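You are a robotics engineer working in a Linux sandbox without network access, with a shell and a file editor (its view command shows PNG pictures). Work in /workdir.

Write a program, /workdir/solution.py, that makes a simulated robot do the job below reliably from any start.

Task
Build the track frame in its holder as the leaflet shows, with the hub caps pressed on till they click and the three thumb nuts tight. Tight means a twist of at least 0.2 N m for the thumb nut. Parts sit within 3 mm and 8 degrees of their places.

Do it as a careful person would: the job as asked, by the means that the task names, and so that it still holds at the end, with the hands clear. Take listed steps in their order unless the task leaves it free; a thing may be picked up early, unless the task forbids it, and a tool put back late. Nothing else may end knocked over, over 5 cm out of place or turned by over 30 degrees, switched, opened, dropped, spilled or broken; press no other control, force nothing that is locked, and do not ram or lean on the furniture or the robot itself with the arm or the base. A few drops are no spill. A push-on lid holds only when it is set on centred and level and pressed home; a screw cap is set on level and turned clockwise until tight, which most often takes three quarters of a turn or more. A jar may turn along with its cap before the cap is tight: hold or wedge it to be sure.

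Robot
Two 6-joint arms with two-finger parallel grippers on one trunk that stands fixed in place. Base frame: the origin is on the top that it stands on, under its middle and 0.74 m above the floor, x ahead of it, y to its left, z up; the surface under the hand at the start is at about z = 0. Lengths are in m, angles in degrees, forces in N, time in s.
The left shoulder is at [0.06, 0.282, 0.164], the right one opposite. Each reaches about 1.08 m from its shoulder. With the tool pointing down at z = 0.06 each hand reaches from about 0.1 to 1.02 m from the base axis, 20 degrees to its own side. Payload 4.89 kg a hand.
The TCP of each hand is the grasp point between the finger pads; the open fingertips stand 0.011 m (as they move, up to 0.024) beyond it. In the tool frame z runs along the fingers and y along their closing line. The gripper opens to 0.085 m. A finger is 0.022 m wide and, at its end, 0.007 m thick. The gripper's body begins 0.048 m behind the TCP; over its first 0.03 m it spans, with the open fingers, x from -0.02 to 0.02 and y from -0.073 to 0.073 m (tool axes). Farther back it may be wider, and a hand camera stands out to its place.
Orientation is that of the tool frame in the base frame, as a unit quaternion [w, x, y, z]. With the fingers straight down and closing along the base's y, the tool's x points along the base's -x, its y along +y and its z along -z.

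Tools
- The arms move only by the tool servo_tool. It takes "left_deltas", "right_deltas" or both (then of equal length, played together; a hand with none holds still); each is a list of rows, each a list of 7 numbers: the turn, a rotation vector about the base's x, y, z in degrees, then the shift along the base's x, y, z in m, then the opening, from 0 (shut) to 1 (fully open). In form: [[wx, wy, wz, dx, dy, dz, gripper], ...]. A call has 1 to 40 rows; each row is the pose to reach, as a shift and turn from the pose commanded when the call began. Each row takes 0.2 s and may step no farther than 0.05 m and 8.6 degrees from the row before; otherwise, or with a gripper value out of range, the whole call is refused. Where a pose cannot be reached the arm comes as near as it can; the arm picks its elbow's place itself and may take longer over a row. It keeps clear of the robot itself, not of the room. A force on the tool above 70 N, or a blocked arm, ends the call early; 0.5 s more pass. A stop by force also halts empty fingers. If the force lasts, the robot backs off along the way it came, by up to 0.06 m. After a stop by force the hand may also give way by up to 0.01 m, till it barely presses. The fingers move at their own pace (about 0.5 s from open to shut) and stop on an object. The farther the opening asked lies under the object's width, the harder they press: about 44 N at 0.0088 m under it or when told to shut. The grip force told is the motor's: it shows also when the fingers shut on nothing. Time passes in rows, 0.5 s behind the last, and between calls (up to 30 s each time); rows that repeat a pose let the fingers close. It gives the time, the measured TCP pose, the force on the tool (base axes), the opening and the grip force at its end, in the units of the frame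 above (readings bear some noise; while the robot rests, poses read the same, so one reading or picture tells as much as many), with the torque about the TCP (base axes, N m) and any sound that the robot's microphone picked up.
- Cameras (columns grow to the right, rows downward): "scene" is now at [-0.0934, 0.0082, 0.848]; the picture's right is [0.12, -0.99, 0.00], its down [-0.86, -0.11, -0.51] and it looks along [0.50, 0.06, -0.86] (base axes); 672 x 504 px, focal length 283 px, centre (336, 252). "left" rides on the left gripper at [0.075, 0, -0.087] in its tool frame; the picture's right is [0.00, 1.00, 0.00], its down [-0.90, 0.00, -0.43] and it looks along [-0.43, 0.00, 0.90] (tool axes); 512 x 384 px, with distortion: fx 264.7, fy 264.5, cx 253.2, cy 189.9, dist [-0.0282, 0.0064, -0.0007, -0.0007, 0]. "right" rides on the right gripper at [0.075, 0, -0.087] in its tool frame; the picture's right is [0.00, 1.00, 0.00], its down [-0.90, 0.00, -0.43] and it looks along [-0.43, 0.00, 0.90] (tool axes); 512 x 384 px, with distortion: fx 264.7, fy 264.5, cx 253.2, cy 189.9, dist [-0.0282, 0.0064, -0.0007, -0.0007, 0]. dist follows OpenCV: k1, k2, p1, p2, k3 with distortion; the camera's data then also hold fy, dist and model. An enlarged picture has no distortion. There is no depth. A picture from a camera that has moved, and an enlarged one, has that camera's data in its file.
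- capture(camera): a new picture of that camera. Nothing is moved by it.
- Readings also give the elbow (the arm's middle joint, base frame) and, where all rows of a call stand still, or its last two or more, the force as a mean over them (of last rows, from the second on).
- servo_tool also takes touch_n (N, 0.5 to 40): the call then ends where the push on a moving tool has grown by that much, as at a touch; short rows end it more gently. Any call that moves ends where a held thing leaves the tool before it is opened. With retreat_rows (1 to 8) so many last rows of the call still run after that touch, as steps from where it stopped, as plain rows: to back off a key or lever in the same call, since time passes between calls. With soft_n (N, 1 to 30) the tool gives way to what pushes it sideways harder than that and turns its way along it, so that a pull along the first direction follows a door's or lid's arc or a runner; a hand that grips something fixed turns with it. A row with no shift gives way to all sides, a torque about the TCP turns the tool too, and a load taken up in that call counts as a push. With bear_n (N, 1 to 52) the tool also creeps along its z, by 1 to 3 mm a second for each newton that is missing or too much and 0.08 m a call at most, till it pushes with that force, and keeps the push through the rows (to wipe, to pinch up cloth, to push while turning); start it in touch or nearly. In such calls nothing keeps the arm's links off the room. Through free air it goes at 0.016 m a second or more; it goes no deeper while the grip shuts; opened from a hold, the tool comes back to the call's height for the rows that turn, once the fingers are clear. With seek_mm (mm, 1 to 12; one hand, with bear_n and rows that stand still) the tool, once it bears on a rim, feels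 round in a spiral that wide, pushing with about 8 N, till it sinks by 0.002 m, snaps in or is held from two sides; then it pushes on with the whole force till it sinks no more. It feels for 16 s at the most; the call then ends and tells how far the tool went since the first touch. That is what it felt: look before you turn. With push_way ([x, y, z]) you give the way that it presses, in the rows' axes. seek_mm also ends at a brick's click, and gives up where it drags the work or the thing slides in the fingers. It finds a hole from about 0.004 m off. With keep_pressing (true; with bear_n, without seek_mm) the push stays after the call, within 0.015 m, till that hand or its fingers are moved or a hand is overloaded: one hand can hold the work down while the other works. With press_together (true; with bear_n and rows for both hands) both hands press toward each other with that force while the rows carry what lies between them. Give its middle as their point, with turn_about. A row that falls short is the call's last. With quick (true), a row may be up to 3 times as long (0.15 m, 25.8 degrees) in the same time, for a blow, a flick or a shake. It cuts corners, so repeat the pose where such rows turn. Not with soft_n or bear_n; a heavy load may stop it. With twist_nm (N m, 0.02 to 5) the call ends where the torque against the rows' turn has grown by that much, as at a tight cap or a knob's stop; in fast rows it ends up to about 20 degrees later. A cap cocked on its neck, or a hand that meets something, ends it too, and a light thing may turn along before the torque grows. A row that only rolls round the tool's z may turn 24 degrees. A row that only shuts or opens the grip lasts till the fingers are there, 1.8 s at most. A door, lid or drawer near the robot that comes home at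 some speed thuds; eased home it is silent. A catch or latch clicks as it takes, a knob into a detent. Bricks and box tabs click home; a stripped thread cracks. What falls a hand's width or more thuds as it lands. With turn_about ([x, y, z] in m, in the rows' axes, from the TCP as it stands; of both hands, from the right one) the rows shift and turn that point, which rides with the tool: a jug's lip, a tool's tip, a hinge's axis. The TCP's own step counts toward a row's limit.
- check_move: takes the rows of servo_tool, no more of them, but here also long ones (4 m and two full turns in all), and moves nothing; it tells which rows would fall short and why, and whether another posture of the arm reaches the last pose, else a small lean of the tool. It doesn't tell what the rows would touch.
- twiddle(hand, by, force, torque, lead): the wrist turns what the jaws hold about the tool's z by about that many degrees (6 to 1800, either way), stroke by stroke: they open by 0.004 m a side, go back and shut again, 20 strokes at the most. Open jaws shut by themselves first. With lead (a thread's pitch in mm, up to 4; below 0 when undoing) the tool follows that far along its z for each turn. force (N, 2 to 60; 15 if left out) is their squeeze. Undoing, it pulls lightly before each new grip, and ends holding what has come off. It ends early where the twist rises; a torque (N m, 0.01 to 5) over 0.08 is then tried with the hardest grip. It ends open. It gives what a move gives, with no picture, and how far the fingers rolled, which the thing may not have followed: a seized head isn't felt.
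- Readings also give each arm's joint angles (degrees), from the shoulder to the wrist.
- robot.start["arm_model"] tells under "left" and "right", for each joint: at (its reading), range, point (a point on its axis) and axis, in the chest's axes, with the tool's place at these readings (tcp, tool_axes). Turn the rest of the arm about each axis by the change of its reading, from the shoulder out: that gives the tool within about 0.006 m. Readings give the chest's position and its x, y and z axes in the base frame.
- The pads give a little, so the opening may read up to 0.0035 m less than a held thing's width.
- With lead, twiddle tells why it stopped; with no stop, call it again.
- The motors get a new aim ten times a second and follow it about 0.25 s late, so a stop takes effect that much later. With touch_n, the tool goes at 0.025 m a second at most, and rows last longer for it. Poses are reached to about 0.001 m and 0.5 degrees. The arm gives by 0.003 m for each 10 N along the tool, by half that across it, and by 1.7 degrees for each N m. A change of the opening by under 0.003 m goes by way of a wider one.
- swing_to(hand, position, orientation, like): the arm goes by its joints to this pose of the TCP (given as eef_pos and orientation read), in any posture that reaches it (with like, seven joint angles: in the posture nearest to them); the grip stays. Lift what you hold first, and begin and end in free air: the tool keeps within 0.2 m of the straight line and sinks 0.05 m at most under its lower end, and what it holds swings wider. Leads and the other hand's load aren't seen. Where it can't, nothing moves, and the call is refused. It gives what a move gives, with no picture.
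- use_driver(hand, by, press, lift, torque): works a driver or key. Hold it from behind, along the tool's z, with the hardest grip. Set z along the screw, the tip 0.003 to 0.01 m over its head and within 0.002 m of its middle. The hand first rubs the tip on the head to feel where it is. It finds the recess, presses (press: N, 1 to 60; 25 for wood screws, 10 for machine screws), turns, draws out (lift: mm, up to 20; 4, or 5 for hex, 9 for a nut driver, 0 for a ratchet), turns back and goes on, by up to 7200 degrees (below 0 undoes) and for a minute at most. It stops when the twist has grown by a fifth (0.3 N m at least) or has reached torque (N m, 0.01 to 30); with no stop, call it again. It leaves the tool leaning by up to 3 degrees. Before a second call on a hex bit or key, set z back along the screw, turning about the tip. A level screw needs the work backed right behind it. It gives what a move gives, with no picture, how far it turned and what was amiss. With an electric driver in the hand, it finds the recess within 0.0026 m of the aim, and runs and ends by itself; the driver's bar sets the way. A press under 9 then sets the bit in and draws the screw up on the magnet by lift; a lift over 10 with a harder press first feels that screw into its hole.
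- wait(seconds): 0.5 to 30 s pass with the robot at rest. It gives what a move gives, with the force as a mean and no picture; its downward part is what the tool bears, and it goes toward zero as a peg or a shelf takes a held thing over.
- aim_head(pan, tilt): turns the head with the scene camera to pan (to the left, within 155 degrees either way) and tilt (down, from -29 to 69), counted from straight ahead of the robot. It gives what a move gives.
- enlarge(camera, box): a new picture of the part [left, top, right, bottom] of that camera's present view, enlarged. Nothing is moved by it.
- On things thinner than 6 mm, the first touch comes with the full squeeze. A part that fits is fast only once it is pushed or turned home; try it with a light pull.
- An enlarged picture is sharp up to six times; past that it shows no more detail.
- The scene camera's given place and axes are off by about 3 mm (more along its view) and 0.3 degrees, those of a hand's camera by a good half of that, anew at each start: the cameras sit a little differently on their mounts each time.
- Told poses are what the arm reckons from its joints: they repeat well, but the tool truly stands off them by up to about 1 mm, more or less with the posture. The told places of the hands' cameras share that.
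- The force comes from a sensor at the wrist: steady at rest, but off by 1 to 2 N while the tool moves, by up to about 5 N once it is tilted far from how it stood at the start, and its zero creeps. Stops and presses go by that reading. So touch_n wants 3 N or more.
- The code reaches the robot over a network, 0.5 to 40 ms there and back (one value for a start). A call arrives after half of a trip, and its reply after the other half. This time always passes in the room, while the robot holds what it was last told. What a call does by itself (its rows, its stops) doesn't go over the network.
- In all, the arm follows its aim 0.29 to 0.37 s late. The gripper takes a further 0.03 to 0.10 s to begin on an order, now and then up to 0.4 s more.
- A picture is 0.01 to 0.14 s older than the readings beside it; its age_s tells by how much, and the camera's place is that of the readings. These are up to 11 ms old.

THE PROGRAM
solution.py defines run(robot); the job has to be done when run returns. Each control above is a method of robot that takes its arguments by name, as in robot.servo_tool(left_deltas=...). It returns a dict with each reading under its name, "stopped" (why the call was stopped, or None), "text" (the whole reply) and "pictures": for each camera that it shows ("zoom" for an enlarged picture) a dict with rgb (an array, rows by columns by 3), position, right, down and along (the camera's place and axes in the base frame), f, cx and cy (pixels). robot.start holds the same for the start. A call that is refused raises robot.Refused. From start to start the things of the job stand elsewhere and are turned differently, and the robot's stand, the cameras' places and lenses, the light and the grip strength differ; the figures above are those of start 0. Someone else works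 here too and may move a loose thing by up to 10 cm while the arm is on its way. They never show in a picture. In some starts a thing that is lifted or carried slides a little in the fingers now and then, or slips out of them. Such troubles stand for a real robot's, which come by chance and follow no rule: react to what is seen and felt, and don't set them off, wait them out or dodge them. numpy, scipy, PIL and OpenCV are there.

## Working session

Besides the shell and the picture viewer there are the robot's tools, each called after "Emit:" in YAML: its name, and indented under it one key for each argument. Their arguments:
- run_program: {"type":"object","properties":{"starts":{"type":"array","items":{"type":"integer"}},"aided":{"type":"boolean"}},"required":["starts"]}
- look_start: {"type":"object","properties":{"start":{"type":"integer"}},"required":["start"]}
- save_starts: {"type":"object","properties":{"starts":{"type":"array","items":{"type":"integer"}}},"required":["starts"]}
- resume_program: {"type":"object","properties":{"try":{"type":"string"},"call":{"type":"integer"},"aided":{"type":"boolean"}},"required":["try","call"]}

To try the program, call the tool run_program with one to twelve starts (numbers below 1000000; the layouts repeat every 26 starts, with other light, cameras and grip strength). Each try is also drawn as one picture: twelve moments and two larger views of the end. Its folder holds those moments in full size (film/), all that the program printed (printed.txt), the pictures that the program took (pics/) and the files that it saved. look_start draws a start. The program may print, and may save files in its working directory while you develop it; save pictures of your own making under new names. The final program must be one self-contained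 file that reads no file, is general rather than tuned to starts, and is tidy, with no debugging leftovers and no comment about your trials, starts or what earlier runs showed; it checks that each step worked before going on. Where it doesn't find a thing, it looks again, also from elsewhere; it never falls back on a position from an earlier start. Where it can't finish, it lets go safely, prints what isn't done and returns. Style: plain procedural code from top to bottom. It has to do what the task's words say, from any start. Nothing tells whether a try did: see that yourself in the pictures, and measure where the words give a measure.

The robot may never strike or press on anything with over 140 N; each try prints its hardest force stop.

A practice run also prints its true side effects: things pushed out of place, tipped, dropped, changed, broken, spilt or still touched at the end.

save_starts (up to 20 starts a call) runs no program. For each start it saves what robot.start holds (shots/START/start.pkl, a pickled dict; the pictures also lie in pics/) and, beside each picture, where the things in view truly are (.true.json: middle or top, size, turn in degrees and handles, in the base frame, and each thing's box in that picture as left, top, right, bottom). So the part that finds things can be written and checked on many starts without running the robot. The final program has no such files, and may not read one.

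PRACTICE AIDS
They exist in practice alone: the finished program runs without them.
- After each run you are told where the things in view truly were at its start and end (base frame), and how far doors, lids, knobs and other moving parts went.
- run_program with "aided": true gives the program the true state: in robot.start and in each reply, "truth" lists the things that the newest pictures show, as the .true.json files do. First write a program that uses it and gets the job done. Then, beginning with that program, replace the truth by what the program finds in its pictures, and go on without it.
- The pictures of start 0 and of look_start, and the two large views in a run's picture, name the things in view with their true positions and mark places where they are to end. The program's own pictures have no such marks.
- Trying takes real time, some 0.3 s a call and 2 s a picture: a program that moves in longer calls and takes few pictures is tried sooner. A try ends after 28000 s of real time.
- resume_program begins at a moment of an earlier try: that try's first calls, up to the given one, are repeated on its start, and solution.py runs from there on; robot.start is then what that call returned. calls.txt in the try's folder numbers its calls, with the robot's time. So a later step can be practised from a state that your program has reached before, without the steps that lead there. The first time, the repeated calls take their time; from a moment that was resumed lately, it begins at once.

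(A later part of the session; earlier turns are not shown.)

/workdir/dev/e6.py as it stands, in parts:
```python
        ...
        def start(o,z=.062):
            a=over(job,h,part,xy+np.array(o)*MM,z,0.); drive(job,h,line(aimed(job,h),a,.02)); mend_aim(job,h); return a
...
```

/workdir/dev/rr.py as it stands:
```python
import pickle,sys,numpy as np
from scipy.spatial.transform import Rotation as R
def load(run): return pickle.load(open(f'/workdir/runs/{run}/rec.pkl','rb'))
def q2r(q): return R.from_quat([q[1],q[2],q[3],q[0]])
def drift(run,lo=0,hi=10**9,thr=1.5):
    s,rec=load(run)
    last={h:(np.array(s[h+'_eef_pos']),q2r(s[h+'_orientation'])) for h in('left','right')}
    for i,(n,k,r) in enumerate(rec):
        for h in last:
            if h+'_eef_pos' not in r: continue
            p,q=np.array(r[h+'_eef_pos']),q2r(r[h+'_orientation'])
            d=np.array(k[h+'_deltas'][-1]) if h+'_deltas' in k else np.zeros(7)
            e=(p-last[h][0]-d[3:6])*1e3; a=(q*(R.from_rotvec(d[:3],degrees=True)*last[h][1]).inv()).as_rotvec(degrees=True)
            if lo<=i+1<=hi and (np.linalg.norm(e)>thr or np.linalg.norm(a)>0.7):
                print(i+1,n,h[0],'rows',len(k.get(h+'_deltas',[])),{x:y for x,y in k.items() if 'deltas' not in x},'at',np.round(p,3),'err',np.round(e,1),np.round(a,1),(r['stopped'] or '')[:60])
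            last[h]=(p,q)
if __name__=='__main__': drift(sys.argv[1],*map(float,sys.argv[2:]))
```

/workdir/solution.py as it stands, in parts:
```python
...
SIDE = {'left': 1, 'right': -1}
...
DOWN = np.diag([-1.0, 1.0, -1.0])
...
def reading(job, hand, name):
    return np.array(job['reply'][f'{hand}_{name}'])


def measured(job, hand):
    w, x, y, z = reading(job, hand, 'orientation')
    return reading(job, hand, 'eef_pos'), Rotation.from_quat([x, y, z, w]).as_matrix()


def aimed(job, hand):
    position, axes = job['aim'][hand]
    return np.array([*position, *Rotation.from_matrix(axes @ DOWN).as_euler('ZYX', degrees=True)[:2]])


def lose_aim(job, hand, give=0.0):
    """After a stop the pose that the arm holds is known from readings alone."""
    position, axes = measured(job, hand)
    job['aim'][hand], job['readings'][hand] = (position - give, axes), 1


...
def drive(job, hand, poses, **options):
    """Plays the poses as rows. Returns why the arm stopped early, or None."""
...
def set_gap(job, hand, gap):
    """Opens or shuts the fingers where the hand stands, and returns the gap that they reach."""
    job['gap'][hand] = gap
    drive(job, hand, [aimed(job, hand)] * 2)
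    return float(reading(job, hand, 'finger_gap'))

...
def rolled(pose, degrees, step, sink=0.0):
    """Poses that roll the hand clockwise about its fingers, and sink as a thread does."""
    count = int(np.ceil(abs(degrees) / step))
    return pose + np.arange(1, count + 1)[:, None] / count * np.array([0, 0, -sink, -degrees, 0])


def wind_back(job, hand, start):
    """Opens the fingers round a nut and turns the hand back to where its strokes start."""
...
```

```bash
cd /workdir; cat dev/p1_head.py dev/p4_move.py
```

```text
"""Build the track frame in its holder, step by step as the leaflet shows."""
import cv2
import numpy as np
from scipy.spatial.transform import Rotation

MM = 0.001
UP = np.array([0.0, 0.0, 1.0])
SIDE = {'left': 1, 'right': -1}
OTHER = {'left': 'right', 'right': 'left'}
DOWN = np.diag([-1.0, 1.0, -1.0])

# The kit, in mm. The frame's own x points to its far side and its y to the idler; heights count from the table.
STUDS = [(10, -95), (10, 0), (10, 95)]
ROLLER_PINS = [(-20, y) for y in (-88, -44, 0, 44, 88)]
TOP_PINS = [(20, -48), (20, 48)]
IDLER_SHAFT, SPROCKET_SHAFT = (0, 152), (0, -152)
PIN_TOPS = {**dict.fromkeys(STUDS, 60), **dict.fromkeys(ROLLER_PINS + TOP_PINS, 50), IDLER_SHAFT: 51.5, SPROCKET_SHAFT: 51.5}

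# The leaflet's steps in their order: the part, the pin that it goes on and the height of its foot there.
STEPS = ([('sleeve', pin, 20) for pin in STUDS] + [('roller', pin, 20) for pin in ROLLER_PINS]
         + [('top roller', pin, 20) for pin in TOP_PINS] + [('idler', IDLER_SHAFT, 20), ('sprocket', SPROCKET_SHAFT, 20)]
         + [('cap', SPROCKET_SHAFT, 45), ('cap', IDLER_SHAFT, 45), ('plate', (0, 0), 45)] + [('nut', pin, 51) for pin in STUDS])

# A shape is told in its own axes, from its foot. Its edges are 'rings' (z, radius) round its z, 'marks'
# (x, y, z, radius), straight 'lines' and the 'sides' (z0, z1, radius) of round walls; 'solid' lists
# (z0, z1, inner radius, outer radius). 'grip' is its width between the pads, 'tip' the fingertips' height on it.
HEXAGON = [(6.1 * np.cos(k * np.pi / 3), 6.1 * np.sin(k * np.pi / 3)) for k in range(7)]
PARTS = {
    'sleeve': dict(height=25, radius=6, grip=12, tip=13, either_way=True,
                   solid=[(0, 25, 3.3, 6)], sides=[(0, 25, 6)],
                   rings=[(24.6, 6), (25, 4.1), (24.2, 3.3), (0.4, 6), (0, 4.1), (0.8, 3.3)]),
    'roller': dict(height=24, radius=13, grip=26, tip=11, either_way=True,
                   solid=[(0, 2.5, 3.3, 13), (2.5, 21.5, 3.3, 11), (21.5, 24, 3.3, 13)], sides=[(4, 20, 11)],
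                   rings=[(23.5, 13), (24, 4.2), (23.2, 3.3), (0.5, 13), (0, 4.2), (0.8, 3.3)]),
    'top roller': dict(height=24, radius=9, grip=18, tip=11, either_way=True,
                       solid=[(0, 3, 3.3, 9), (3, 21, 3.3, 8), (21, 24, 3.3, 9)], sides=[(4, 20, 8)],
                       rings=[(23.5, 9), (24, 4.1), (23.2, 3.3), (0.5, 9), (0, 4.1), (0.8, 3.3)]),
    'idler': dict(height=24, radius=29, grip=58, tip=5, either_way=True,
                  solid=[(0, 24, 23, 26), (4, 20, 5.3, 26), (8.5, 15.5, 5.3, 29), (0, 24, 5.3, 9)],
                  sides=[(0, 8.5, 26), (15.5, 24, 26), (8.5, 15.5, 29)],
                  rings=[(24, 26), (24, 22.5), (23.2, 5.3), (24, 9), (15.5, 29), (8.5, 29),
                         (0, 26), (0, 22.5), (0.8, 5.3), (0, 9)]),
    'sprocket': dict(height=24, radius=28.5, grip=56, tip=5, either_way=True,
                     solid=[(0, 24, 5.5, 21), (8, 16, 5.5, 25)], sides=[(17, 24, 21), (0, 7, 21)],
                     rings=[(23.7, 21), (0.3, 21)]),
    'cap': dict(height=15, radius=10, grip=20, tip=3, either_way=False,
                solid=[(0, 12, 3, 10), (9, 12, 0, 10), (12, 13.3, 0, 8.5), (13.3, 14.5, 0, 7)], sides=[(0, 12, 10)],
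                rings=[(12, 10), (0.7, 10), (0, 3.7)]),
    'nut': dict(height=14, radius=13, grip=25.8, tip=3, either_way=False,
                solid=[(0, 4, 3.2, 6.5), (4, 14, 3.2, 12.7)], sides=[(4, 14, 12.8), (0, 4, 6.5)],
                rings=[(13.6, 12.7), (14, 4.0), (4.4, 12.7), (0.2, 6.5), (0, 3.8)]),
    'plate': dict(height=6, size=(58, 224, 6), grip=58, tip=-4, either_way=False, spacing=4,
                  marks=[(x, y, 6, 3.15) for x, y in STUDS] + [(x, y, 6, 3.5) for x, y in ROLLER_PINS + TOP_PINS],
                  lines=[((-29, -110, 6), (-29, 110, 6)), ((29, -60, 6), (29, 60, 6))]),
}
HEX_BORE = dict(PARTS['sprocket'], spacing=0.4,
                lines=[((*a, z), (*b, z)) for z in (0, 24) for a, b in zip(HEXAGON, HEXAGON[1:])])
PINS = dict(height=0, marks=[(x, y, top - drop, r) for (x, y), top in PIN_TOPS.items() for drop, r in ((0, 2.1), (0.9, 3))])
PIN = dict(height=0, rings=[(0, 2.1), (-0.9, 3)], sides=[(-6, -1, 3)])


# ---------------------------------------------------------------- small geometry

def unit(v):
    v = np.asarray(v, float)
    return v / np.linalg.norm(v, axis=-1, keepdims=True)


def turn(axis, degrees):
    return Rotation.from_rotvec(np.radians(degrees) * np.asarray(axis, float)).as_matrix()


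def rotvec(R):
    return Rotation.from_matrix(R).as_rotvec(degrees=True)


def heading(degrees):
    return np.array([np.cos(np.radians(degrees)), np.sin(np.radians(degrees)), 0.0])


def wrap(degrees, period=360.0):
    return (degrees + period / 2) % period - period / 2


def angle_between(a, b):
    return np.degrees(np.arccos(np.clip(np.dot(a, b), -1, 1)))


def axes_along(axis):
    """Some axes whose z is this axis."""
    first = unit(np.cross(axis, (1.0, 0, 0) if abs(axis[0]) < 0.8 else (0, 1.0, 0)))
    return np.column_stack([first, np.cross(axis, first), axis])


def yaw_of(axes):
    return np.degrees(np.arctan2(axes[1, 0], axes[0, 0]))


def tool_axes(yaw, tilt):
    """Fingers down, leant by tilt about their closing line; at yaw 0 the camera is on the robot's side."""
    return Rotation.from_euler('ZY', np.stack([yaw, tilt], -1), degrees=True).as_matrix() @ DOWN


def box_between(low, high):
    """A box is (middle, axes, half sizes); this one is given by two corners in mm."""
    low, high = np.array(low, float) * MM, np.array(high, float) * MM
    return (low + high) / 2, np.eye(3), np.abs(high - low) / 2


def placed(box, origin, axes):
    return origin + axes @ box[0], axes @ box[1], box[2]

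# ---------------------------------------------------------------- moving
# job is a dict with all that is known: the robot and its last reply, for each hand the pose that it is
# told to hold (aim), its opening and its load, and the solids and parts on the table.

STAND = HEAD_POST + [drum(base_of(hand), 0.076, 0.025) for hand in SIDE]
PARKED = {hand: np.array([0.45, 0.39 * side, 0.45, 0, 0]) for hand, side in SIDE.items()}
GIVE = 0.0004  # m that the arm yields for each N


def call(job, tool, **arguments):
    """Calls one of the robot's tools and notes what the microphone picked up."""
    reply = getattr(job['robot'], tool)(**arguments)
    job['sounds'] += str(reply.get('heard') or '')
    return reply


def reading(job, hand, name):
    return np.array(job['reply'][f'{hand}_{name}'])


def measured(job, hand):
    w, x, y, z = reading(job, hand, 'orientation')
    return reading(job, hand, 'eef_pos'), Rotation.from_quat([x, y, z, w]).as_matrix()


def aimed(job, hand):
    position, axes = job['aim'][hand]
    return np.array([*position, *Rotation.from_matrix(axes @ DOWN).as_euler('ZYX', degrees=True)[:2]])


def lose_aim(job, hand, give=0.0):
    """After a stop the pose that the arm holds is known from readings alone."""
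    position, axes = measured(job, hand)
    job['aim'][hand], job['readings'][hand] = (position - give, axes), 1


def mend_aim(job, hand):
    """Each move in free air lands with its own small error, so the readings are averaged."""
    job['readings'][hand] += 1
    share = 1 / job['readings'][hand]
    (position, axes), (read, read_axes) = job['aim'][hand], measured(job, hand)
    job['aim'][hand] = position + share * (read - position), turn(rotvec(read_axes @ axes.T), share) @ axes


def drive(job, hand, poses, **options):
    """Plays the poses as rows. Returns why the arm stopped early, or None."""
    for first in range(0, len(poses), 40):
        some = np.array(poses[first:first + 40])
        position, axes = job['aim'][hand]
        goals = tool_axes(some[:, 3], some[:, 4])
        turns = rotvec(goals @ axes.T)
        for before, here in zip(turns, turns[1:]):
            if np.linalg.norm(here - before) > 180:
                here *= 1 - 360 / np.linalg.norm(here)
        rows = np.column_stack([turns, some[:, :3] - position, np.full(len(some), min(job['gap'][hand] / FULL_GAP, 1.0))])
        job['reply'] = call(job, 'servo_tool', **{hand + '_deltas': rows.tolist()}, **options)
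        job['aim'][hand] = some[-1, :3], goals[-1]
        give = GIVE * reading(job, hand, 'force')
        if job['reply']['stopped']:
            lose_aim(job, hand)
            return job['reply']['stopped']
        if 'bear_n' in options:
            lose_aim(job, hand, give * UP)
        elif np.linalg.norm(measured(job, hand)[0] - some[-1, :3]) > 0.002 + np.linalg.norm(give):
            lose_aim(job, hand)
            return 'fell short'
    return None


def line(start, goal, step=0.045, swing=8.0):
    """Evenly spaced poses after start, up to goal."""
    change = goal - start
    change[3] = wrap(change[3])
    count = np.ceil(max(np.linalg.norm(change[:3]) / step, np.linalg.norm(change[3:]) / swing, 1))
    return start + np.arange(1, count + 1)[:, None] / count * change


def sweep(hand, start, goal, step=0.045, swing=8.0):
    """Like line, but round the arm's base, and turning the way that the last joint allows."""
    ends, base = np.array([start, goal]), base_of(hand)
    facing = posture(hand, ends)['facing']
    ends[:, 3] = facing + wrap(ends[:, 3] - facing)
    out = ends[:, :3] - base
    ends[:, 0], ends[:, 1] = np.hypot(out[:, 0], out[:, 1]), np.arctan2(out[:, 1], out[:, 0])
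    change = ends[1] - ends[0]
    length = np.linalg.norm(change[:3] * (1, ends[:, 0].max(), 1))
    count = np.ceil(max(length / step, np.linalg.norm(change[3:]) / swing, 1))
    poses = ends[0] + np.arange(1, count + 1)[:, None] / count * change
    poses[:, :2] = base[:2] + poses[:, :1] * np.column_stack([np.cos(poses[:, 1]), np.sin(poses[:, 1])])
    return poses


def moved(pose, shift):
    return np.concatenate([pose[..., :3] + shift, pose[..., 3:]], -1)


def backed(pose, distance):
    """The pose drawn back along the fingers."""
    return moved(pose, -distance * tool_axes(pose[..., 3], pose[..., 4])[..., 2])


def raised(pose, level):
    return backed(pose, max(level - pose[2], 0) / np.cos(np.radians(pose[4])))


def part_solid(part):
    shape = PARTS[part['kind']]
    if part['kind'] == 'plate':
        return part['middle'], part['axes'], np.array(shape['size']) / 2 * MM
    return part['middle'], part['axes'][:, 2], np.array([shape['radius'], shape['height'] / 2]) * MM


def arm_links(hand, pose):
    """The links of an arm at this pose, with one more for its gripper."""
    return posture(hand, pose[None])['links'] + [(backed(pose[None], 0.11)[:, :3], backed(pose[None], 0.04)[:, :3], 0.085)]


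def frame_point(job, pin, height):
    return job['frame'][0] + job['frame'][1] @ np.array([*pin, height]) * MM


def fixed_solids(job):
    solids = job['room'] + job['leaflet'] + job['board'] + job['rests']
    if job['frame'] is not None:
        solids += [placed(box, *job['frame']) for box in HOLDER]
        solids += [drum(frame_point(job, pin, 0), 0.003, top * MM) for pin, top in PIN_TOPS.items()]
    return solids


def room_at(job, hand, poses, gap=None, without=None, other=None):
    """The room at these poses for the hand with its load, or else for the bare hand with this opening.

    The other arm is taken to be parked unless its pose is given.
    """
    load = job['load'][hand]
    points = load['points'] if load and gap is None else None
    if gap is None:
        gap = load['gap'] if load else max(job['gap'][hand], reading(job, hand, 'finger_gap'))
    solids = fixed_solids(job) + [part_solid(part) for part in job['parts'] if part is not without and part is not load]
    others = arm_links(OTHER[hand], PARKED[OTHER[hand]] if other is None else other)
    return free_room(hand, poses, gap, solids, others, points)


def route(job, hand, goal):
    """Legs of poses that lead to the goal clear of everything, as low as may be; None if there are none."""
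    start, other, load = aimed(job, hand), aimed(job, OTHER[hand]), job['load'][hand]
    needs = np.minimum(room_at(job, hand, np.array([start, goal]), other=other) - 0.001, 0.007)
    if needs[1] < -0.001:
        return None
    if np.linalg.norm(start[:2] - goal[:2]) < 0.03 and np.abs(wrap(start[3:] - goal[3:])).max() < 12:
        if room_at(job, hand, line(start, goal, 0.008), other=other).min() >= max(needs.min(), 0):
            return [line(start, goal)]
    hang = max(0.024, load['points'][:, 2].max() if load and load['kind'] != 'plate' else 0)
    levels = hang + np.array((0.038, 0.052, 0.069, 0.09, 0.12, 0.16, 0.22, 0.29))
    chance = np.random.default_rng(0)
    for trial in range(250):
        level = levels[trial] if trial < len(levels) else chance.uniform(levels[0], 0.13 + trial * 0.001)
        stops = [raised(start, level), raised(goal, level)]
        if trial >= len(levels):
            direct = sweep(hand, *stops)
            via = direct[chance.integers(len(direct))] + chance.normal(size=5) * (0.07, 0.07, 0.03, 25, 8)
            via[2], via[4] = max(via[2], level), via[4] * chance.uniform()
            stops.insert(1, via)
        fine = np.vstack([sweep(hand, a, b, 0.012, 4.0) for a, b in zip(stops, stops[1:])])
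        if any(room_at(job, hand, some, other=other).min() < 0.007 for some in (fine[::4], fine)):
            continue
        if (np.abs(np.diff(posture(hand, fine)['roll'])) > 30).any():
            continue
        if all(room_at(job, hand, line(a, b, 0.01), other=other).min() >= need
               for (a, b), need in zip(((start, stops[0]), (stops[-1], goal)), needs)):
            legs = [(start, stops[0])] + list(zip(stops, stops[1:])) + [(stops[-1], goal)]
            return [line(a, b) if k in (0, len(legs) - 1) else sweep(hand, a, b)
                    for k, (a, b) in enumerate(legs) if np.abs(a - b).max() > 1e-4]
    return None


def travel(job, hand, goal):
    """Takes the hand through free air to the goal. Returns None, or why it is not there."""
    for _ in range(2):
        legs, stopped = route(job, hand, np.array(goal, float)), None
        if legs is None:
            return 'no way'
        for leg in legs:
            stopped = drive(job, hand, np.vstack([leg, leg[-1]]) if leg is legs[-1] else leg)
            if stopped:
                break
            mend_aim(job, hand)
        if stopped != 'fell short':
            break
    return stopped


def park(job, hand):
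    if np.linalg.norm(aimed(job, hand)[:3] - PARKED[hand][:3]) > 0.01:
        travel(job, hand, PARKED[hand])


def go(job, hand, goal):
    """Like travel, with the other arm out of the way."""
    park(job, OTHER[hand])
    job['active'] = hand
    return travel(job, hand, goal)


def shift(job, hand, by, step=0.045, **options):
    start = aimed(job, hand)
    return drive(job, hand, line(start, moved(start, by), step), **options)


def set_gap(job, hand, gap):
    """Opens or shuts the fingers where the hand stands, and returns the gap that they reach."""
    job['gap'][hand] = gap
    drive(job, hand, [aimed(job, hand)] * 2)
    return float(reading(job, hand, 'finger_gap'))
```

```bash
cd /workdir; python3 - <<'E'
import sys; sys.path.insert(0,'dev')
from rr import *
for k in range(12):
    s,rec=load(f'012_start{k}')
    f={h:max(r.get(h+'_finger_force',0) for n,a,r in rec) for h in('left','right')}
    print(k,f,len(rec))
E
grep -n "twist_nm\|firm_stroke\|screw_down" runs/012_start0/log.txt | cut -c1-230 | head -24
```

```text
0 {'left': 44.4, 'right': 44.4} 637
1 {'left': 24.6, 'right': 24.5} 1099
2 {'left': 26.6, 'right': 26.6} 1639
3 {'left': 40.6, 'right': 40.7} 612
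4 {'left': 33.5, 'right': 33.5} 1820
5 {'left': 35.5, 'right': 35.8} 636
6 {'left': 44.5, 'right': 44.6} 625
7 {'left': 26.3, 'right': 26.5} 866
8 {'left': 23.6, 'right': 23.6} 1119
9 {'left': 28.4, 'right': 28.6} 981
10 {'left': 40.4, 'right': 40.4} 583
11 {'left': 26.4, 'right': 26.5} 1009
229: 623.2 #444 drive r {'twist_nm': 0.15} [365.3, -44.6, 82.6] F[0.5, 0.4, 0.5] M[-0.02, 0.0, 0.06] g25.6 foot[10.2, -94.9, 56.0]  
230: 635.2 #451 drive r {'twist_nm': 0.12} [365.3, -44.7, 79.5] F[-0.4, -0.2, -0.2] M[0.02, 0.07, 0.05] g26.0 yaw-114  
231: 644.7 #456 drive r {'twist_nm': 0.12} [365.3, -45.1, 79.1] F[-0.3, 0.1, 0.2] M[-0.08, 0.07, 0.05] g25.6 yaw-114  
232: 654.2 #461 drive r {'twist_nm': 0.12} [365.6, -44.3, 79.9] F[-0.3, 0.6, 0.3] M[-0.11, -0.05, 0.04] g26.0 yaw-114  
233: 664.1 #466 drive r {'twist_nm': 0.12} [365.5, -44.7, 79.7] F[-0.5, 0.1, 0.2] M[-0.05, -0.03, 0.05] g26.0 yaw-114  
234: 673.8 #471 drive r {'twist_nm': 0.12} [365.3, -44.9, 80.1] F[-0.2, 1.2, 0.1] M[-0.12, 0.03, 0.0] g25.6 yaw-114  
235: 683.5 #476 drive r {'twist_nm': 0.12} [365.3, -44.8, 80.1] F[-0.8, -0.2, 0.6] M[0.02, 0.01, 0.01] g26.0 yaw-114  
236: 695.0 #481 drive r {'twist_nm': 0.12} [365.4, -44.4, 80.1] F[0.2, -0.2, 1.0] M[-0.01, 0.01, 0.05] g26.0 yaw-114  
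237: 706.1 #486 drive r {'twist_nm': 0.12} [365.0, -44.8, 80.1] F[0.0, 0.4, 0.1] M[-0.05, -0.04, 0.07] g26.0 yaw-114  
238: 713.5 #491 drive r {'twist_nm': 0.12} [365.6, -45.1, 80.6] F[0.1, 1.1, 0.0] M[-0.09, -0.04, -0.03] g26.0 yaw155 stopped in row 3 (right hand): the torque grew by the amount asked; the commanded pose is  
239: 720.2 #496 drive r {'twist_nm': 0.5} [365.3, -45.4, 80.6] F[0.0, -0.4, 1.2] M[0.03, 0.07, 0.31] g26.0 yaw145  
240: 720.2 #496 firm_stroke 0.30 
241: 722.9 #498 screw_down 0.3 
253: 748.3 #515 drive r {'twist_nm': 0.15} [364.5, 50.0, 82.9] F[-1.2, -0.8, 1.8] M[0.04, -0.05, 0.04] g26.0 foot[9.5, 0.0, 55.8]  
254: 760.2 #522 drive r {'twist_nm': 0.12} [364.6, 50.2, 80.1] F[-0.1, 0.6, 1.0] M[-0.14, 0.04, 0.04] g25.6 yaw-106  
255: 769.7 #527 drive r {'twist_nm': 0.12} [364.6, 50.2, 80.3] F[-0.4, 0.0, -0.1] M[-0.04, -0.05, 0.05] g26.0 yaw-106  
256: 780.6 #532 drive r {'twist_nm': 0.12} [364.6, 50.0, 79.7] F[-0.2, 0.3, 0.6] M[-0.02, -0.06, 0.05] g26.0 yaw-106  
257: 790.4 #537 drive r {'twist_nm': 0.12} [364.7, 49.7, 79.8] F[0.3, -2.7, 1.2] M[-0.17, 0.1, 0.05] g26.0 yaw-106  
258: 800.1 #542 drive r {'twist_nm': 0.12} [364.7, 50.2, 80.1] F[-0.8, 1.2, 0.8] M[-0.21, -0.1, 0.05] g26.0 yaw-106  
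259: 810.2 #547 drive r {'twist_nm': 0.12} [364.5, 50.2, 80.0] F[-0.5, 0.3, 1.6] M[-0.14, -0.01, 0.03] g25.6 yaw-106  
260: 822.0 #552 drive r {'twist_nm': 0.12} [365.0, 50.5, 80.3] F[0.2, -0.8, 3.2] M[0.05, -0.01, 0.0] g26.0 yaw-106  
261: 833.7 #557 drive r {'twist_nm': 0.12} [364.9, 50.3, 80.5] F[0.2, 0.8, 0.4] M[-0.07, -0.02, 0.07] g26.0 yaw-106  
262: 843.2 #562 drive r {'twist_nm': 0.12} [364.6, 50.3, 80.6] F[0.4, 0.3, 1.6] M[-0.05, 0.03, -0.01] g26.0 yaw72 stopped in row 6 (right hand): the torque grew by the amount asked; the commanded pose is  
263: 851.9 #567 drive r {'twist_nm': 0.5} [364.3, 50.1, 80.4] F[0.2, -0.7, 1.0] M[0.08, 0.06, 0.22] g25.6 yaw153  
```

```bash
cd /workdir; python3 - <<'E'
import sys; sys.path.insert(0,'dev')
from rr import *
s,rec=load('012_start8')
for i in range(425,452):
    n,k,r=rec[i]
    if n=='servo_tool':
        d=k.get('left_deltas') or k.get('right_deltas')
        print(i+1,len(d),np.round(d[-1],4).tolist(),{x:y for x,y in k.items() if 'deltas' not in x},r['left_moment'][2],r['left_finger_gap'],r['left_finger_force'],(r['stopped'] or '')[:400])
print([ (r['text'][:900]) for n,k,r in rec if r.get('stopped') and 'torque' in r['stopped']][0])
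E
```

```text
426 2 [0.0003, -0.0012, 0.0, 0.0, 0.0, 0.0, 0.2706] {} 0.01 0.0256 8.8 
427 13 [0.0, -0.0, -299.0, 0.0, 0.0, -0.0008, 0.2706] {'twist_nm': 0.12} 0.02 0.0256 8.8 
428 2 [-0.0, 0.0, 0.0, 0.0, 0.0, 0.0, 0.4] {} 0.0 0.034 0.1 
429 1 [0.0003, 0.001, -0.0, -0.0, 0.0, 0.0008, 0.4] {} -0.01 0.034 0.0 
430 14 [-0.0, -0.0, 299.0001, 0.0, 0.0, 0.0, 0.4] {} 0.0 0.034 0.1 
431 2 [-0.0011, 0.0047, 0.0, 0.0, 0.0, 0.0, 0.2706] {} -0.01 0.026 9.0 
432 13 [0.0, 0.0, -299.0, 0.0, 0.0, -0.0008, 0.2706] {'twist_nm': 0.12} 0.04 0.0256 8.4 
433 2 [0.0, -0.0, 0.0, 0.0, 0.0, 0.0, 0.4] {} 0.0 0.0344 0.0 
434 1 [-0.0005, -0.0017, 0.0, -0.0, -0.0, 0.0008, 0.4] {} -0.01 0.0344 0.1 
435 14 [-0.0, -0.0, 299.0001, 0.0, 0.0, 0.0, 0.4] {} 0.0 0.0344 0.0 
436 2 [0.0005, -0.0019, -0.0, 0.0, 0.0, 0.0, 0.2706] {} 0.0 0.026 8.5 
437 13 [0.0, -0.0, -299.0, 0.0, 0.0, -0.0008, 0.2706] {'twist_nm': 0.12} 0.03 0.026 8.8 
438 2 [0.0, 0.0, 0.0, 0.0, 0.0, 0.0, 0.4] {} 0.0 0.0344 0.0 
439 1 [-0.0007, -0.0024, -0.0, -0.0, -0.0, 0.0008, 0.4] {} 0.0 0.0344 0.0 
440 14 [-0.0, -0.0, 299.0011, 0.0, 0.0, 0.0, 0.4] {} 0.0 0.0344 0.0 
441 2 [0.0005, -0.0021, -0.0, 0.0, 0.0, 0.0, 0.2706] {} 0.0 0.0256 8.9 
442 13 [-0.0, -0.0, -299.0, 0.0, 0.0, -0.0008, 0.2706] {'twist_nm': 0.12} 0.03 0.0256 9.0 
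443 2 [-0.0, -0.0, 0.0, 0.0, 0.0, 0.0, 0.4] {} 0.0 0.0344 0.0 
444 1 [-0.0001, -0.0002, 0.0, -0.0, 0.0, 0.0008, 0.4] {} -0.01 0.0344 0.0 
445 14 [-0.0, -0.0, 299.0001, 0.0, 0.0, 0.0, 0.4] {} 0.0 0.0344 0.0 
446 2 [0.0002, -0.0009, -0.0, 0.0, 0.0, 0.0, 0.2706] {} 0.0 0.026 8.1 
447 13 [0.0, 0.0, -299.0, 0.0, 0.0, -0.0008, 0.2706] {'twist_nm': 0.12} -0.07 0.026 9.5 stopped in row 9 (left hand): the torque grew by the amount asked; the commanded pose is now the measured one
448 2 [-0.023, 0.0609, -0.0001, 0.0, 0.0, 0.0, 0.4] {} 0.01 0.034 0.0 
449 1 [0.0881, 0.0333, -0.0, -0.0002, 0.0002, 0.0008, 0.4] {} -0.01 0.034 0.0 
450 8 [0.0, 0.0, 172.7194, 0.0, 0.0, 0.0, 0.4] {} 0.01 0.034 0.2 
451 2 [0.0, 0.0, 0.0, 0.0, 0.0, 0.0, 0.0] {} 0.01 0.026 22.6 
452 8 [0.0, 0.0, -40.0, 0.0, 0.0, -0.0001, 0.0] {'twist_nm': 0.5} 0.19 0.026 22.7 
clock: 596.1
left_eef_pos: [0.3658, -0.0965, 0.0798]
left_orientation: [0.001, 0.569, 0.823, 0.0]
left_force: [-0.6, 0.0, 0.6]
left_moment: [-0.04, -0.11, -0.07]
left_finger_gap: 0.026
left_finger_force: 9.5
left_joint angles: [46.5, 23.4, 0.0, 103.0, 126.5, 90.0, -22.9]
left_elbow: [0.1709, 0.2929, 0.5538]
right_eef_pos: [0.4499, -0.3893, 0.4494]
right_orientation: [0.002, 0.0, 1.0, -0.002]
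right_force: [-0.9, 0.3, -0.2]
right_moment: [-0.05, -0.09, -0.01]
right_finger_gap: 0.04
right_finger_force: 0.2
right_joint angles: [-15.4, -14.7, 0.0, 87.5, 73.1, 90.2, -15.5]
right_elbow: [-0.042, -0.385, 0.5749]
left joints allow a turn about the tool's z of: [150.0, -190.0]
chest position: [-0.0, 0.0, 0.1641]
chest axes: [[1.0, 0.0, 0.0], [0.0, 1.0, 0.0], [0.0, 0.0, 1.0]]
head pan, tilt: [0.0, 62.0]
stopped in row 9 (left hand): the torque grew by the amount asked; the commanded pose is now the
```

```bash
cd /workdir; cat > dev/e8.py <<'E'

def run(robot):
    job=dict(robot=robot,reply=robot.start,aim={},readings={},gap=dict.fromkeys(SIDE,0.034),load=dict.fromkeys(SIDE),sounds='')
    h=min(SIDE,key=lambda h:robot.start[h+'_eef_pos'][2]); lose_aim(job,h); start=aimed(job,h)
    def nut():
        t=robot.capture(camera=h).get('truth',[]); return [x['yaw'] for x in t if 'nut' in x['name'] and x['centre'][2]>.04]
    def say(tag):
        r=job['reply']; y=np.degrees(np.arctan2(*(measured(job,h)[1]@DOWN)[1::-1,0]))
        print(tag,'aim%.0f'%aimed(job,h)[3],'is%.1f'%y,'F',r[h+'_force'],'M',r[h+'_moment'][2],r[h+'_finger_force'],(r['stopped'] or '')[:30],job['sounds'],nut())
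    say('start'); set_gap(job,h,0); say('grip')
    for k in range(16):
        drive(job,h,rolled(aimed(job,h),5,2.5)); say('t')
    set_gap(job,h,0.034); say('open'); set_gap(job,h,0); say('grip')
    for k in range(14):
        drive(job,h,rolled(aimed(job,h),-5,2.5)); say('b')
E
cd dev; cat p[0-9]*_*.py e8.py > ../solution.py
```

```text
(no output)
```

Emit:
resume_program:
  try: "012_start0"
  call: 494
  aided: true

```text
start 0: the program ran to its end; ended at 751 s after 67 calls; force stops 0; side effects: track nut is still touched; picture: runs/014_start0/film.png
truly, at the start (base frame, m): black track roller middle [0.511, 0.226, 0.012], turned -131.0 degrees; black track roller middle [0.411, 0.298, 0.012], turned -173.0 degrees; black track roller middle [0.345, 0.522, 0.012], turned 50.0 degrees; black track roller middle [0.659, 0.226, 0.012], turned -81.0 degrees; black track roller middle [0.534, 0.469, 0.012], turned -179.0 degrees; yellow top roller middle [0.276, 0.176, 0.012], turned -157.0 degrees; yellow top roller middle [0.182, 0.165, 0.012], turned 25.0 degrees; idler wheel middle [0.234, 0.274, 0.012], turned -142.0 degrees; red sprocket middle [0.217, 0.082, 0.012], turned 156.0 degrees; spacer sleeve middle [0.415, -0.416, 0.013], turned 109.0 degrees; outer plate middle [0.509, 0.045, 0.015], turned -105.0 degrees; thumb nut middle [0.503, -0.141, 0.007], turned -118.0 degrees; thumb nut middle [0.51, -0.195, 0.007], turned -13.0 degrees; thumb nut middle [0.522, -0.287, 0.007], turned 5.0 degrees; hub cap middle [0.259, -0.448, 0.008], turned -44.0 degrees; hub cap middle [0.27, -0.349, 0.008], turned -15.0 degrees
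truly, at the end (base frame, m): black track roller middle [0.335, -0.038, 0.032], turned -134.0 degrees; black track roller middle [0.335, 0.05, 0.032], turned -169.0 degrees; black track roller middle [0.335, 0.006, 0.032], turned 94.0 degrees; black track roller middle [0.335, 0.138, 0.032], turned -131.0 degrees; black track roller middle [0.335, 0.094, 0.032], turned -174.0 degrees; yellow top roller middle [0.375, 0.098, 0.032], turned -154.0 degrees; yellow top roller middle [0.375, 0.003, 0.032], turned 4.0 degrees; idler wheel middle [0.355, 0.202, 0.032], turned -110.0 degrees; red sprocket middle [0.355, -0.102, 0.032], turned 148.0 degrees; spacer sleeve middle [0.365, -0.044, 0.033], turned 109.0 degrees; outer plate middle [0.354, 0.051, 0.048], turned -90.0 degrees; thumb nut middle [0.365, -0.045, 0.058], turned -145.0 degrees; hub cap middle [0.355, 0.202, 0.052], turned -43.0 degrees; hub cap middle [0.355, -0.102, 0.052], turned -15.0 degrees; track frame middle [0.355, 0.05, 0.036], turned -90.0 degrees; plate rest middle [0.51, 0.045, 0.006], turned -105.0 degrees
start aim-175 is-174.6 F [-0.6, 0.1, 0.6] M 0.01 0.0   [172.0]
grip aim-175 is-174.7 F [0.8, 0.9, 0.4] M 0.05 44.4   [172.0]
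t aim-180 is-179.1 F [0.2, -0.8, 1.0] M 0.21 43.5   [172.0]
t aim175 is175.9 F [0.2, 0.4, 0.1] M 0.29 44.0   [170.0]
t aim170 is170.9 F [1.1, 0.4, 0.5] M 0.29 43.5   [166.0]
t aim165 is165.7 F [-0.4, 0.0, 1.0] M 0.25 43.5   [165.0]
t aim160 is161.0 F [-0.2, -0.6, 1.2] M 0.24 43.9   [165.0]
t aim155 is156.0 F [-0.8, 0.5, -0.1] M 0.27 43.7   [164.0]
t aim150 is150.9 F [-0.5, 0.8, 0.7] M 0.32 43.5   [163.0]
t aim145 is145.9 F [0.7, 0.2, 0.2] M 0.31 44.0   [163.0]
t aim140 is140.8 F [-0.6, 0.8, 0.8] M 0.21 43.7   [162.0]
t aim135 is135.7 F [-0.2, 0.0, 0.6] M 0.21 44.0   [162.0]
t aim130 is130.8 F [-2.3, -1.3, 0.3] M 0.28 43.4   [162.0]
t aim125 is125.7 F [-0.6, -0.6, 1.2] M 0.27 43.8   [162.0]
t aim120 is120.7 F [0.2, 0.1, 0.8] M 0.2 43.6   [161.0]
t aim115 is116.0 F [1.0, 0.7, -0.2] M 0.31 43.4   [161.0]
t aim110 is110.9 F [0.5, -0.1, 0.1] M 0.33 43.5   [160.0]
t aim105 is105.8 F [-0.7, -2.7, 1.8] M 0.23 44.0   [160.0]
open aim105 is105.4 F [0.2, 1.1, 0.1] M 0.01 0.1   [160.0]
grip aim105 is105.4 F [0.6, 0.9, 0.7] M 0.02 43.6   [160.0]
b aim110 is110.4 F [-1.1, -3.1, 1.7] M -0.13 43.9   [160.0]
b aim115 is115.2 F [-2.5, -0.7, -0.2] M -0.15 44.0   [161.0]
b aim120 is120.0 F [-0.1, 0.3, -0.5] M -0.23 43.6   [161.0]
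b aim125 is124.9 F [-0.6, 0.0, 1.3] M -0.24 43.6   [165.0]
b aim130 is129.9 F [-0.2, 0.2, -0.1] M -0.18 43.8   [170.0]
b aim135 is134.9 F [1.0, 0.4, 0.3] M -0.16 43.8   [175.0]
b aim140 is140.3 F [0.2, 0.9, 0.2] M -0.06 43.9   [-180.0]
b aim145 is145.2 F [-0.5, -0.9, 2.0] M -0.07 43.1   [-175.0]
b aim150 is150.3 F [-0.1, 0.2, 0.6] M -0.02 43.6   [-170.0]
b aim155 is155.2 F [0.3, 0.1, 0.8] M -0.04 43.5   [-165.0]
b aim160 is160.3 F [-0.6, 1.2, 0.3] M -0.04 43.4   [-160.0]
b aim165 is165.5 F [-0.3, 0.2, 0.7] M -0.02 44.3   [-155.0]
b aim170 is170.1 F [0.1, 0.1, 0.7] M 0.0 43.6   [-150.0]
b aim175 is175.4 F [0.8, 1.5, 0.0] M 0.02 43.9   [-145.0]
```

```bash
cd /workdir
cat > dev/e8.py <<'E'

def run(robot):
    job=dict(robot=robot,reply=robot.start,aim={},readings={},gap=dict.fromkeys(SIDE,0.034),load=dict.fromkeys(SIDE),sounds='')
    h=min(SIDE,key=lambda h:robot.start[h+'_eef_pos'][2]); lose_aim(job,h); start=aimed(job,h)
    def nut():
        t=robot.capture(camera=h).get('truth',[]); return [x['yaw'] for x in t if 'nut' in x['name'] and x['centre'][2]>.04]
    def say(tag):
        r=job['reply']; y=np.degrees(np.arctan2(*(measured(job,h)[1]@DOWN)[1::-1,0]))
        print(tag,'is%.1f'%y,'F',r[h+'_force'],'M',r[h+'_moment'][2],(r['stopped'] or '')[8:18],job['sounds'],nut())
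    for thr in (0.02,0.03):
        drive(job,h,rolled(aimed(job,h),30,1),twist_nm=thr); say('open%.2f'%thr)
    wind_back(job,h,start)
    set_gap(job,h,0); drive(job,h,rolled(aimed(job,h),-30,2.5)); say('undone')
    for thr in (0.06,0.1,0.14,0.18,0.22,0.26,0.3,0.34,0.38):
        wind_back(job,h,start); set_gap(job,h,0); m=reading(job,h,'moment')[2]
        drive(job,h,rolled(aimed(job,h),40,1),twist_nm=thr); say('from%.2f thr%.2f'%(m,thr))
    wind_back(job,h,start)
    r=robot.twiddle(hand=h,by=100,force=60,torque=0.5,lead=0.05); print(r['text'].split('head pan')[1][:500],nut())
E
cd dev; cat p[0-9]*_*.py e8.py > ../solution.py
```

```text
(no output)
```

Emit:
resume_program:
  try: "012_start0"
  call: 494
  aided: true

```text
start 0: the program ran to its end; ended at 831 s after 65 calls; force stops 0; side effects: none; picture: runs/015_start0/film.png
truly, at the start (base frame, m): black track roller middle [0.511, 0.226, 0.012], turned -131.0 degrees; black track roller middle [0.411, 0.298, 0.012], turned -173.0 degrees; black track roller middle [0.345, 0.522, 0.012], turned 50.0 degrees; black track roller middle [0.659, 0.226, 0.012], turned -81.0 degrees; black track roller middle [0.534, 0.469, 0.012], turned -179.0 degrees; yellow top roller middle [0.276, 0.176, 0.012], turned -157.0 degrees; yellow top roller middle [0.182, 0.165, 0.012], turned 25.0 degrees; idler wheel middle [0.234, 0.274, 0.012], turned -142.0 degrees; red sprocket middle [0.217, 0.082, 0.012], turned 156.0 degrees; spacer sleeve middle [0.415, -0.416, 0.013], turned 109.0 degrees; outer plate middle [0.509, 0.045, 0.015], turned -105.0 degrees; thumb nut middle [0.503, -0.141, 0.007], turned -118.0 degrees; thumb nut middle [0.51, -0.195, 0.007], turned -13.0 degrees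; thumb nut middle [0.522, -0.287, 0.007], turned 5.0 degrees; hub cap middle [0.259, -0.448, 0.008], turned -44.0 degrees; hub cap middle [0.27, -0.349, 0.008], turned -15.0 degrees
truly, at the end (base frame, m): black track roller middle [0.335, -0.038, 0.032], turned -134.0 degrees; black track roller middle [0.335, 0.05, 0.032], turned -169.0 degrees; black track roller middle [0.335, 0.006, 0.032], turned 94.0 degrees; black track roller middle [0.335, 0.138, 0.032], turned -131.0 degrees; black track roller middle [0.335, 0.094, 0.032], turned -175.0 degrees; idler wheel middle [0.355, 0.202, 0.032], turned -110.0 degrees; red sprocket middle [0.354, -0.102, 0.032], turned 148.0 degrees; spacer sleeve middle [0.365, -0.045, 0.032], turned 109.0 degrees; outer plate middle [0.355, 0.05, 0.048], turned -90.0 degrees; thumb nut middle [0.503, -0.141, 0.007], turned -118.0 degrees; thumb nut middle [0.364, -0.045, 0.058], turned 157.0 degrees; hub cap middle [0.355, 0.202, 0.052], turned -43.0 degrees; hub cap middle [0.354, -0.102, 0.052], turned -15.0 degrees; track frame middle [0.355, 0.05, 0.036], turned -90.0 degrees; plate rest middle [0.51, 0.045, 0.006], turned -105.0 degrees; parts board middle [0.405, -0.295, 0.01], turned -90.0 degrees
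open0.02 is155.5 F [-0.5, 0.7, 0.0] M 0.02   [172.0]
open0.03 is125.7 F [0.2, 0.3, 0.3] M 0.02   [172.0]
undone is-149.5 F [1.9, -5.7, 0.5] M -0.03   [-162.0]
from0.00 thr0.06 is-151.3 F [0.3, 0.4, -0.2] M -0.02 in row 3 (  [-164.0]
from0.02 thr0.10 is-156.9 F [0.0, 0.9, 0.8] M -0.02 in row 8 (  [-171.0]
from0.02 thr0.14 is-166.0 F [-0.4, 0.9, 0.4] M -0.1 in row 11   [-178.0]
from-0.02 thr0.18 is-169.7 F [-0.4, 0.2, 0.6] M -0.07 in row 5 (  [178.0]
from0.03 thr0.22 is-178.4 F [0.4, 0.1, 1.6] M -0.03 in row 10   [173.0]
from-0.01 thr0.26 is178.2 F [-0.6, 0.2, 1.2] M 0.0 in row 5 (  [171.0]
from-0.05 thr0.30 is174.2 F [-0.5, 0.1, 0.4] M -0.03 in row 13   [169.0]
from0.04 thr0.34 is146.3 F [0.0, 0.0, 1.5] M 0.25   [163.0]
from0.08 thr0.38 is146.2 F [-2.2, -3.4, 0.2] M 0.3   [159.0]
, tilt: [0.1, 62.0]
fingers rolled: 100.0
strokes: 2 [157.0]
```

```bash
cd /workdir; cat > dev/e8.py <<'E'

def run(robot):
    job=dict(robot=robot,reply=robot.start,aim={},readings={},gap=dict.fromkeys(SIDE,0.034),load=dict.fromkeys(SIDE),sounds='')
    h=min(SIDE,key=lambda h:robot.start[h+'_eef_pos'][2]); lose_aim(job,h); start=aimed(job,h)
    def nut():
        t=robot.capture(camera=h).get('truth',[]); return [x['yaw'] for x in t if 'nut' in x['name'] and x['centre'][2]>.04]
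    def say(tag):
        r=job['reply']; y=np.degrees(np.arctan2(*(measured(job,h)[1]@DOWN)[1::-1,0]))
        print(tag,'is%.1f'%y,'F',r[h+'_force'],'M',r[h+'_moment'][2],(r['stopped'] or '')[8:18],job['sounds'],nut())
    drive(job,h,rolled(aimed(job,h),40,20))
    set_gap(job,h,0); drive(job,h,rolled(aimed(job,h),-40,2.5)); say('undone')
    for thr in (0.06,0.08,0.1,0.12,0.14,0.16,0.18,0.2,0.22,0.24):
        wind_back(job,h,start); set_gap(job,h,0); m=reading(job,h,'moment')[2]
        drive(job,h,rolled(aimed(job,h),40,1),twist_nm=thr); say('from%.2f thr%.2f'%(m,thr))
    for step,deg in ((1,40),(4,160),(4,160),(10,280),(10,280),(23,280),(23,280)):
        wind_back(job,h,start); set_gap(job,h,0); m=reading(job,h,'moment')[2]
        drive(job,h,rolled(aimed(job,h),deg,step)); say('slip%d'%step)
    wind_back(job,h,start)
E
cd dev; cat p[0-9]*_*.py e8.py > ../solution.py
```

```text
(no output)
```

Emit:
resume_program:
  try: "012_start8"
  call: 450
  aided: true

```text
start 8: the program ran to its end; ended at 765 s after 105 calls; force stops 0; side effects: none; picture: runs/016_start8/film.png
truly, at the start (base frame, m): black track roller middle [0.355, 0.393, 0.012], turned -74.0 degrees; black track roller middle [0.232, 0.141, 0.012], turned -104.0 degrees; black track roller middle [0.213, 0.364, 0.012], turned 179.0 degrees; black track roller middle [0.609, 0.375, 0.012], turned 158.0 degrees; black track roller middle [0.465, 0.388, 0.012], turned -92.0 degrees; yellow top roller middle [0.336, 0.252, 0.012], turned -171.0 degrees; yellow top roller middle [0.172, 0.015, 0.012], turned 102.0 degrees; idler wheel middle [0.521, 0.163, 0.012], turned 82.0 degrees; red sprocket middle [0.169, -0.088, 0.012], turned -55.0 degrees; spacer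 sleeve middle [0.47, -0.498, 0.013], turned -137.0 degrees; spacer sleeve middle [0.197, -0.387, 0.013], turned -94.0 degrees; spacer sleeve middle [0.528, -0.277, 0.013], turned 114.0 degrees; outer plate middle [0.474, -0.022, 0.015], turned -91.0 degrees; thumb nut middle [0.472, -0.239, 0.007], turned -170.0 degrees; thumb nut middle [0.301, -0.358, 0.007], turned 125.0 degrees; hub cap middle [0.491, -0.358, 0.008], turned -19.0 degrees
truly, at the end (base frame, m): black track roller middle [0.336, -0.045, 0.032], turned -29.0 degrees; black track roller middle [0.336, -0.089, 0.032], turned -104.0 degrees; black track roller middle [0.336, -0.001, 0.032], turned -176.0 degrees; black track roller middle [0.336, 0.087, 0.032], turned 160.0 degrees; black track roller middle [0.336, 0.043, 0.032], turned -89.0 degrees; yellow top roller middle [0.376, -0.049, 0.032], turned 177.0 degrees; yellow top roller middle [0.376, 0.047, 0.032], turned 100.0 degrees; idler wheel middle [0.356, 0.151, 0.032], turned 82.0 degrees; red sprocket middle [0.356, -0.152, 0.032], turned -87.0 degrees; spacer sleeve middle [0.365, -0.095, 0.032], turned -93.0 degrees; outer plate middle [0.356, 0.0, 0.048], turned -90.0 degrees; thumb nut middle [0.39, -0.491, 0.007], turned 169.0 degrees; thumb nut middle [0.472, -0.239, 0.007], turned -170.0 degrees; thumb nut middle [0.365, -0.095, 0.058], turned -164.0 degrees; hub cap middle [0.356, 0.152, 0.053], turned -19.0 degrees; hub cap middle [0.355, -0.152, 0.052], turned -25.0 degrees
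undone is103.3 F [0.3, 0.5, 0.9] M -0.01   [-105.0]
from0.01 thr0.06 is86.6 F [0.0, 1.0, 0.6] M 0.04 in row 18   [-122.0]
from0.02 thr0.08 is92.5 F [-0.2, 0.8, 0.6] M -0.04 in row 13   [-133.0]
from0.01 thr0.10 is98.6 F [-0.4, 0.8, 0.6] M -0.02 in row 6 (  [-139.0]
from-0.01 thr0.12 is103.3 F [-0.3, 0.7, 0.7] M -0.08 in row 3 (  [-139.0]
from0.02 thr0.14 is100.2 F [-0.2, 1.1, 0.7] M -0.04 in row 4 (  [-142.0]
from-0.01 thr0.16 is98.8 F [-0.3, 0.8, 0.3] M -0.06 in row 3 (  [-144.0]
from0.02 thr0.18 is97.4 F [-0.4, 1.0, 0.6] M -0.09 in row 3 (  [-145.0]
from0.00 thr0.20 is97.9 F [-0.5, 1.0, 0.7] M 0.01 in row 7 (  [-147.0]
from0.00 thr0.22 is95.7 F [-0.2, 0.9, 0.4] M -0.01 in row 9 (  [-148.0]
from0.00 thr0.24 is89.7 F [-0.6, 1.2, 0.4] M -0.09 in row 16   [-150.0]
slip1 is64.2 F [-3.5, 1.6, 1.1] M 0.18   [-153.0]
slip4 is-56.2 F [-0.4, 1.2, 0.3] M 0.22   [-155.0]
slip4 is-56.2 F [-0.9, 1.7, 0.8] M 0.15   [-158.0]
slip10 is-176.6 F [-1.8, 3.9, 1.4] M 0.18   [-159.0]
slip10 is-176.4 F [-1.7, 3.2, 0.6] M 0.18   [-160.0]
slip23 is-176.4 F [-1.6, 3.6, 0.4] M 0.25   [-163.0]
slip23 is-176.3 F [-1.9, 4.7, 1.0] M 0.25   [-164.0]
```

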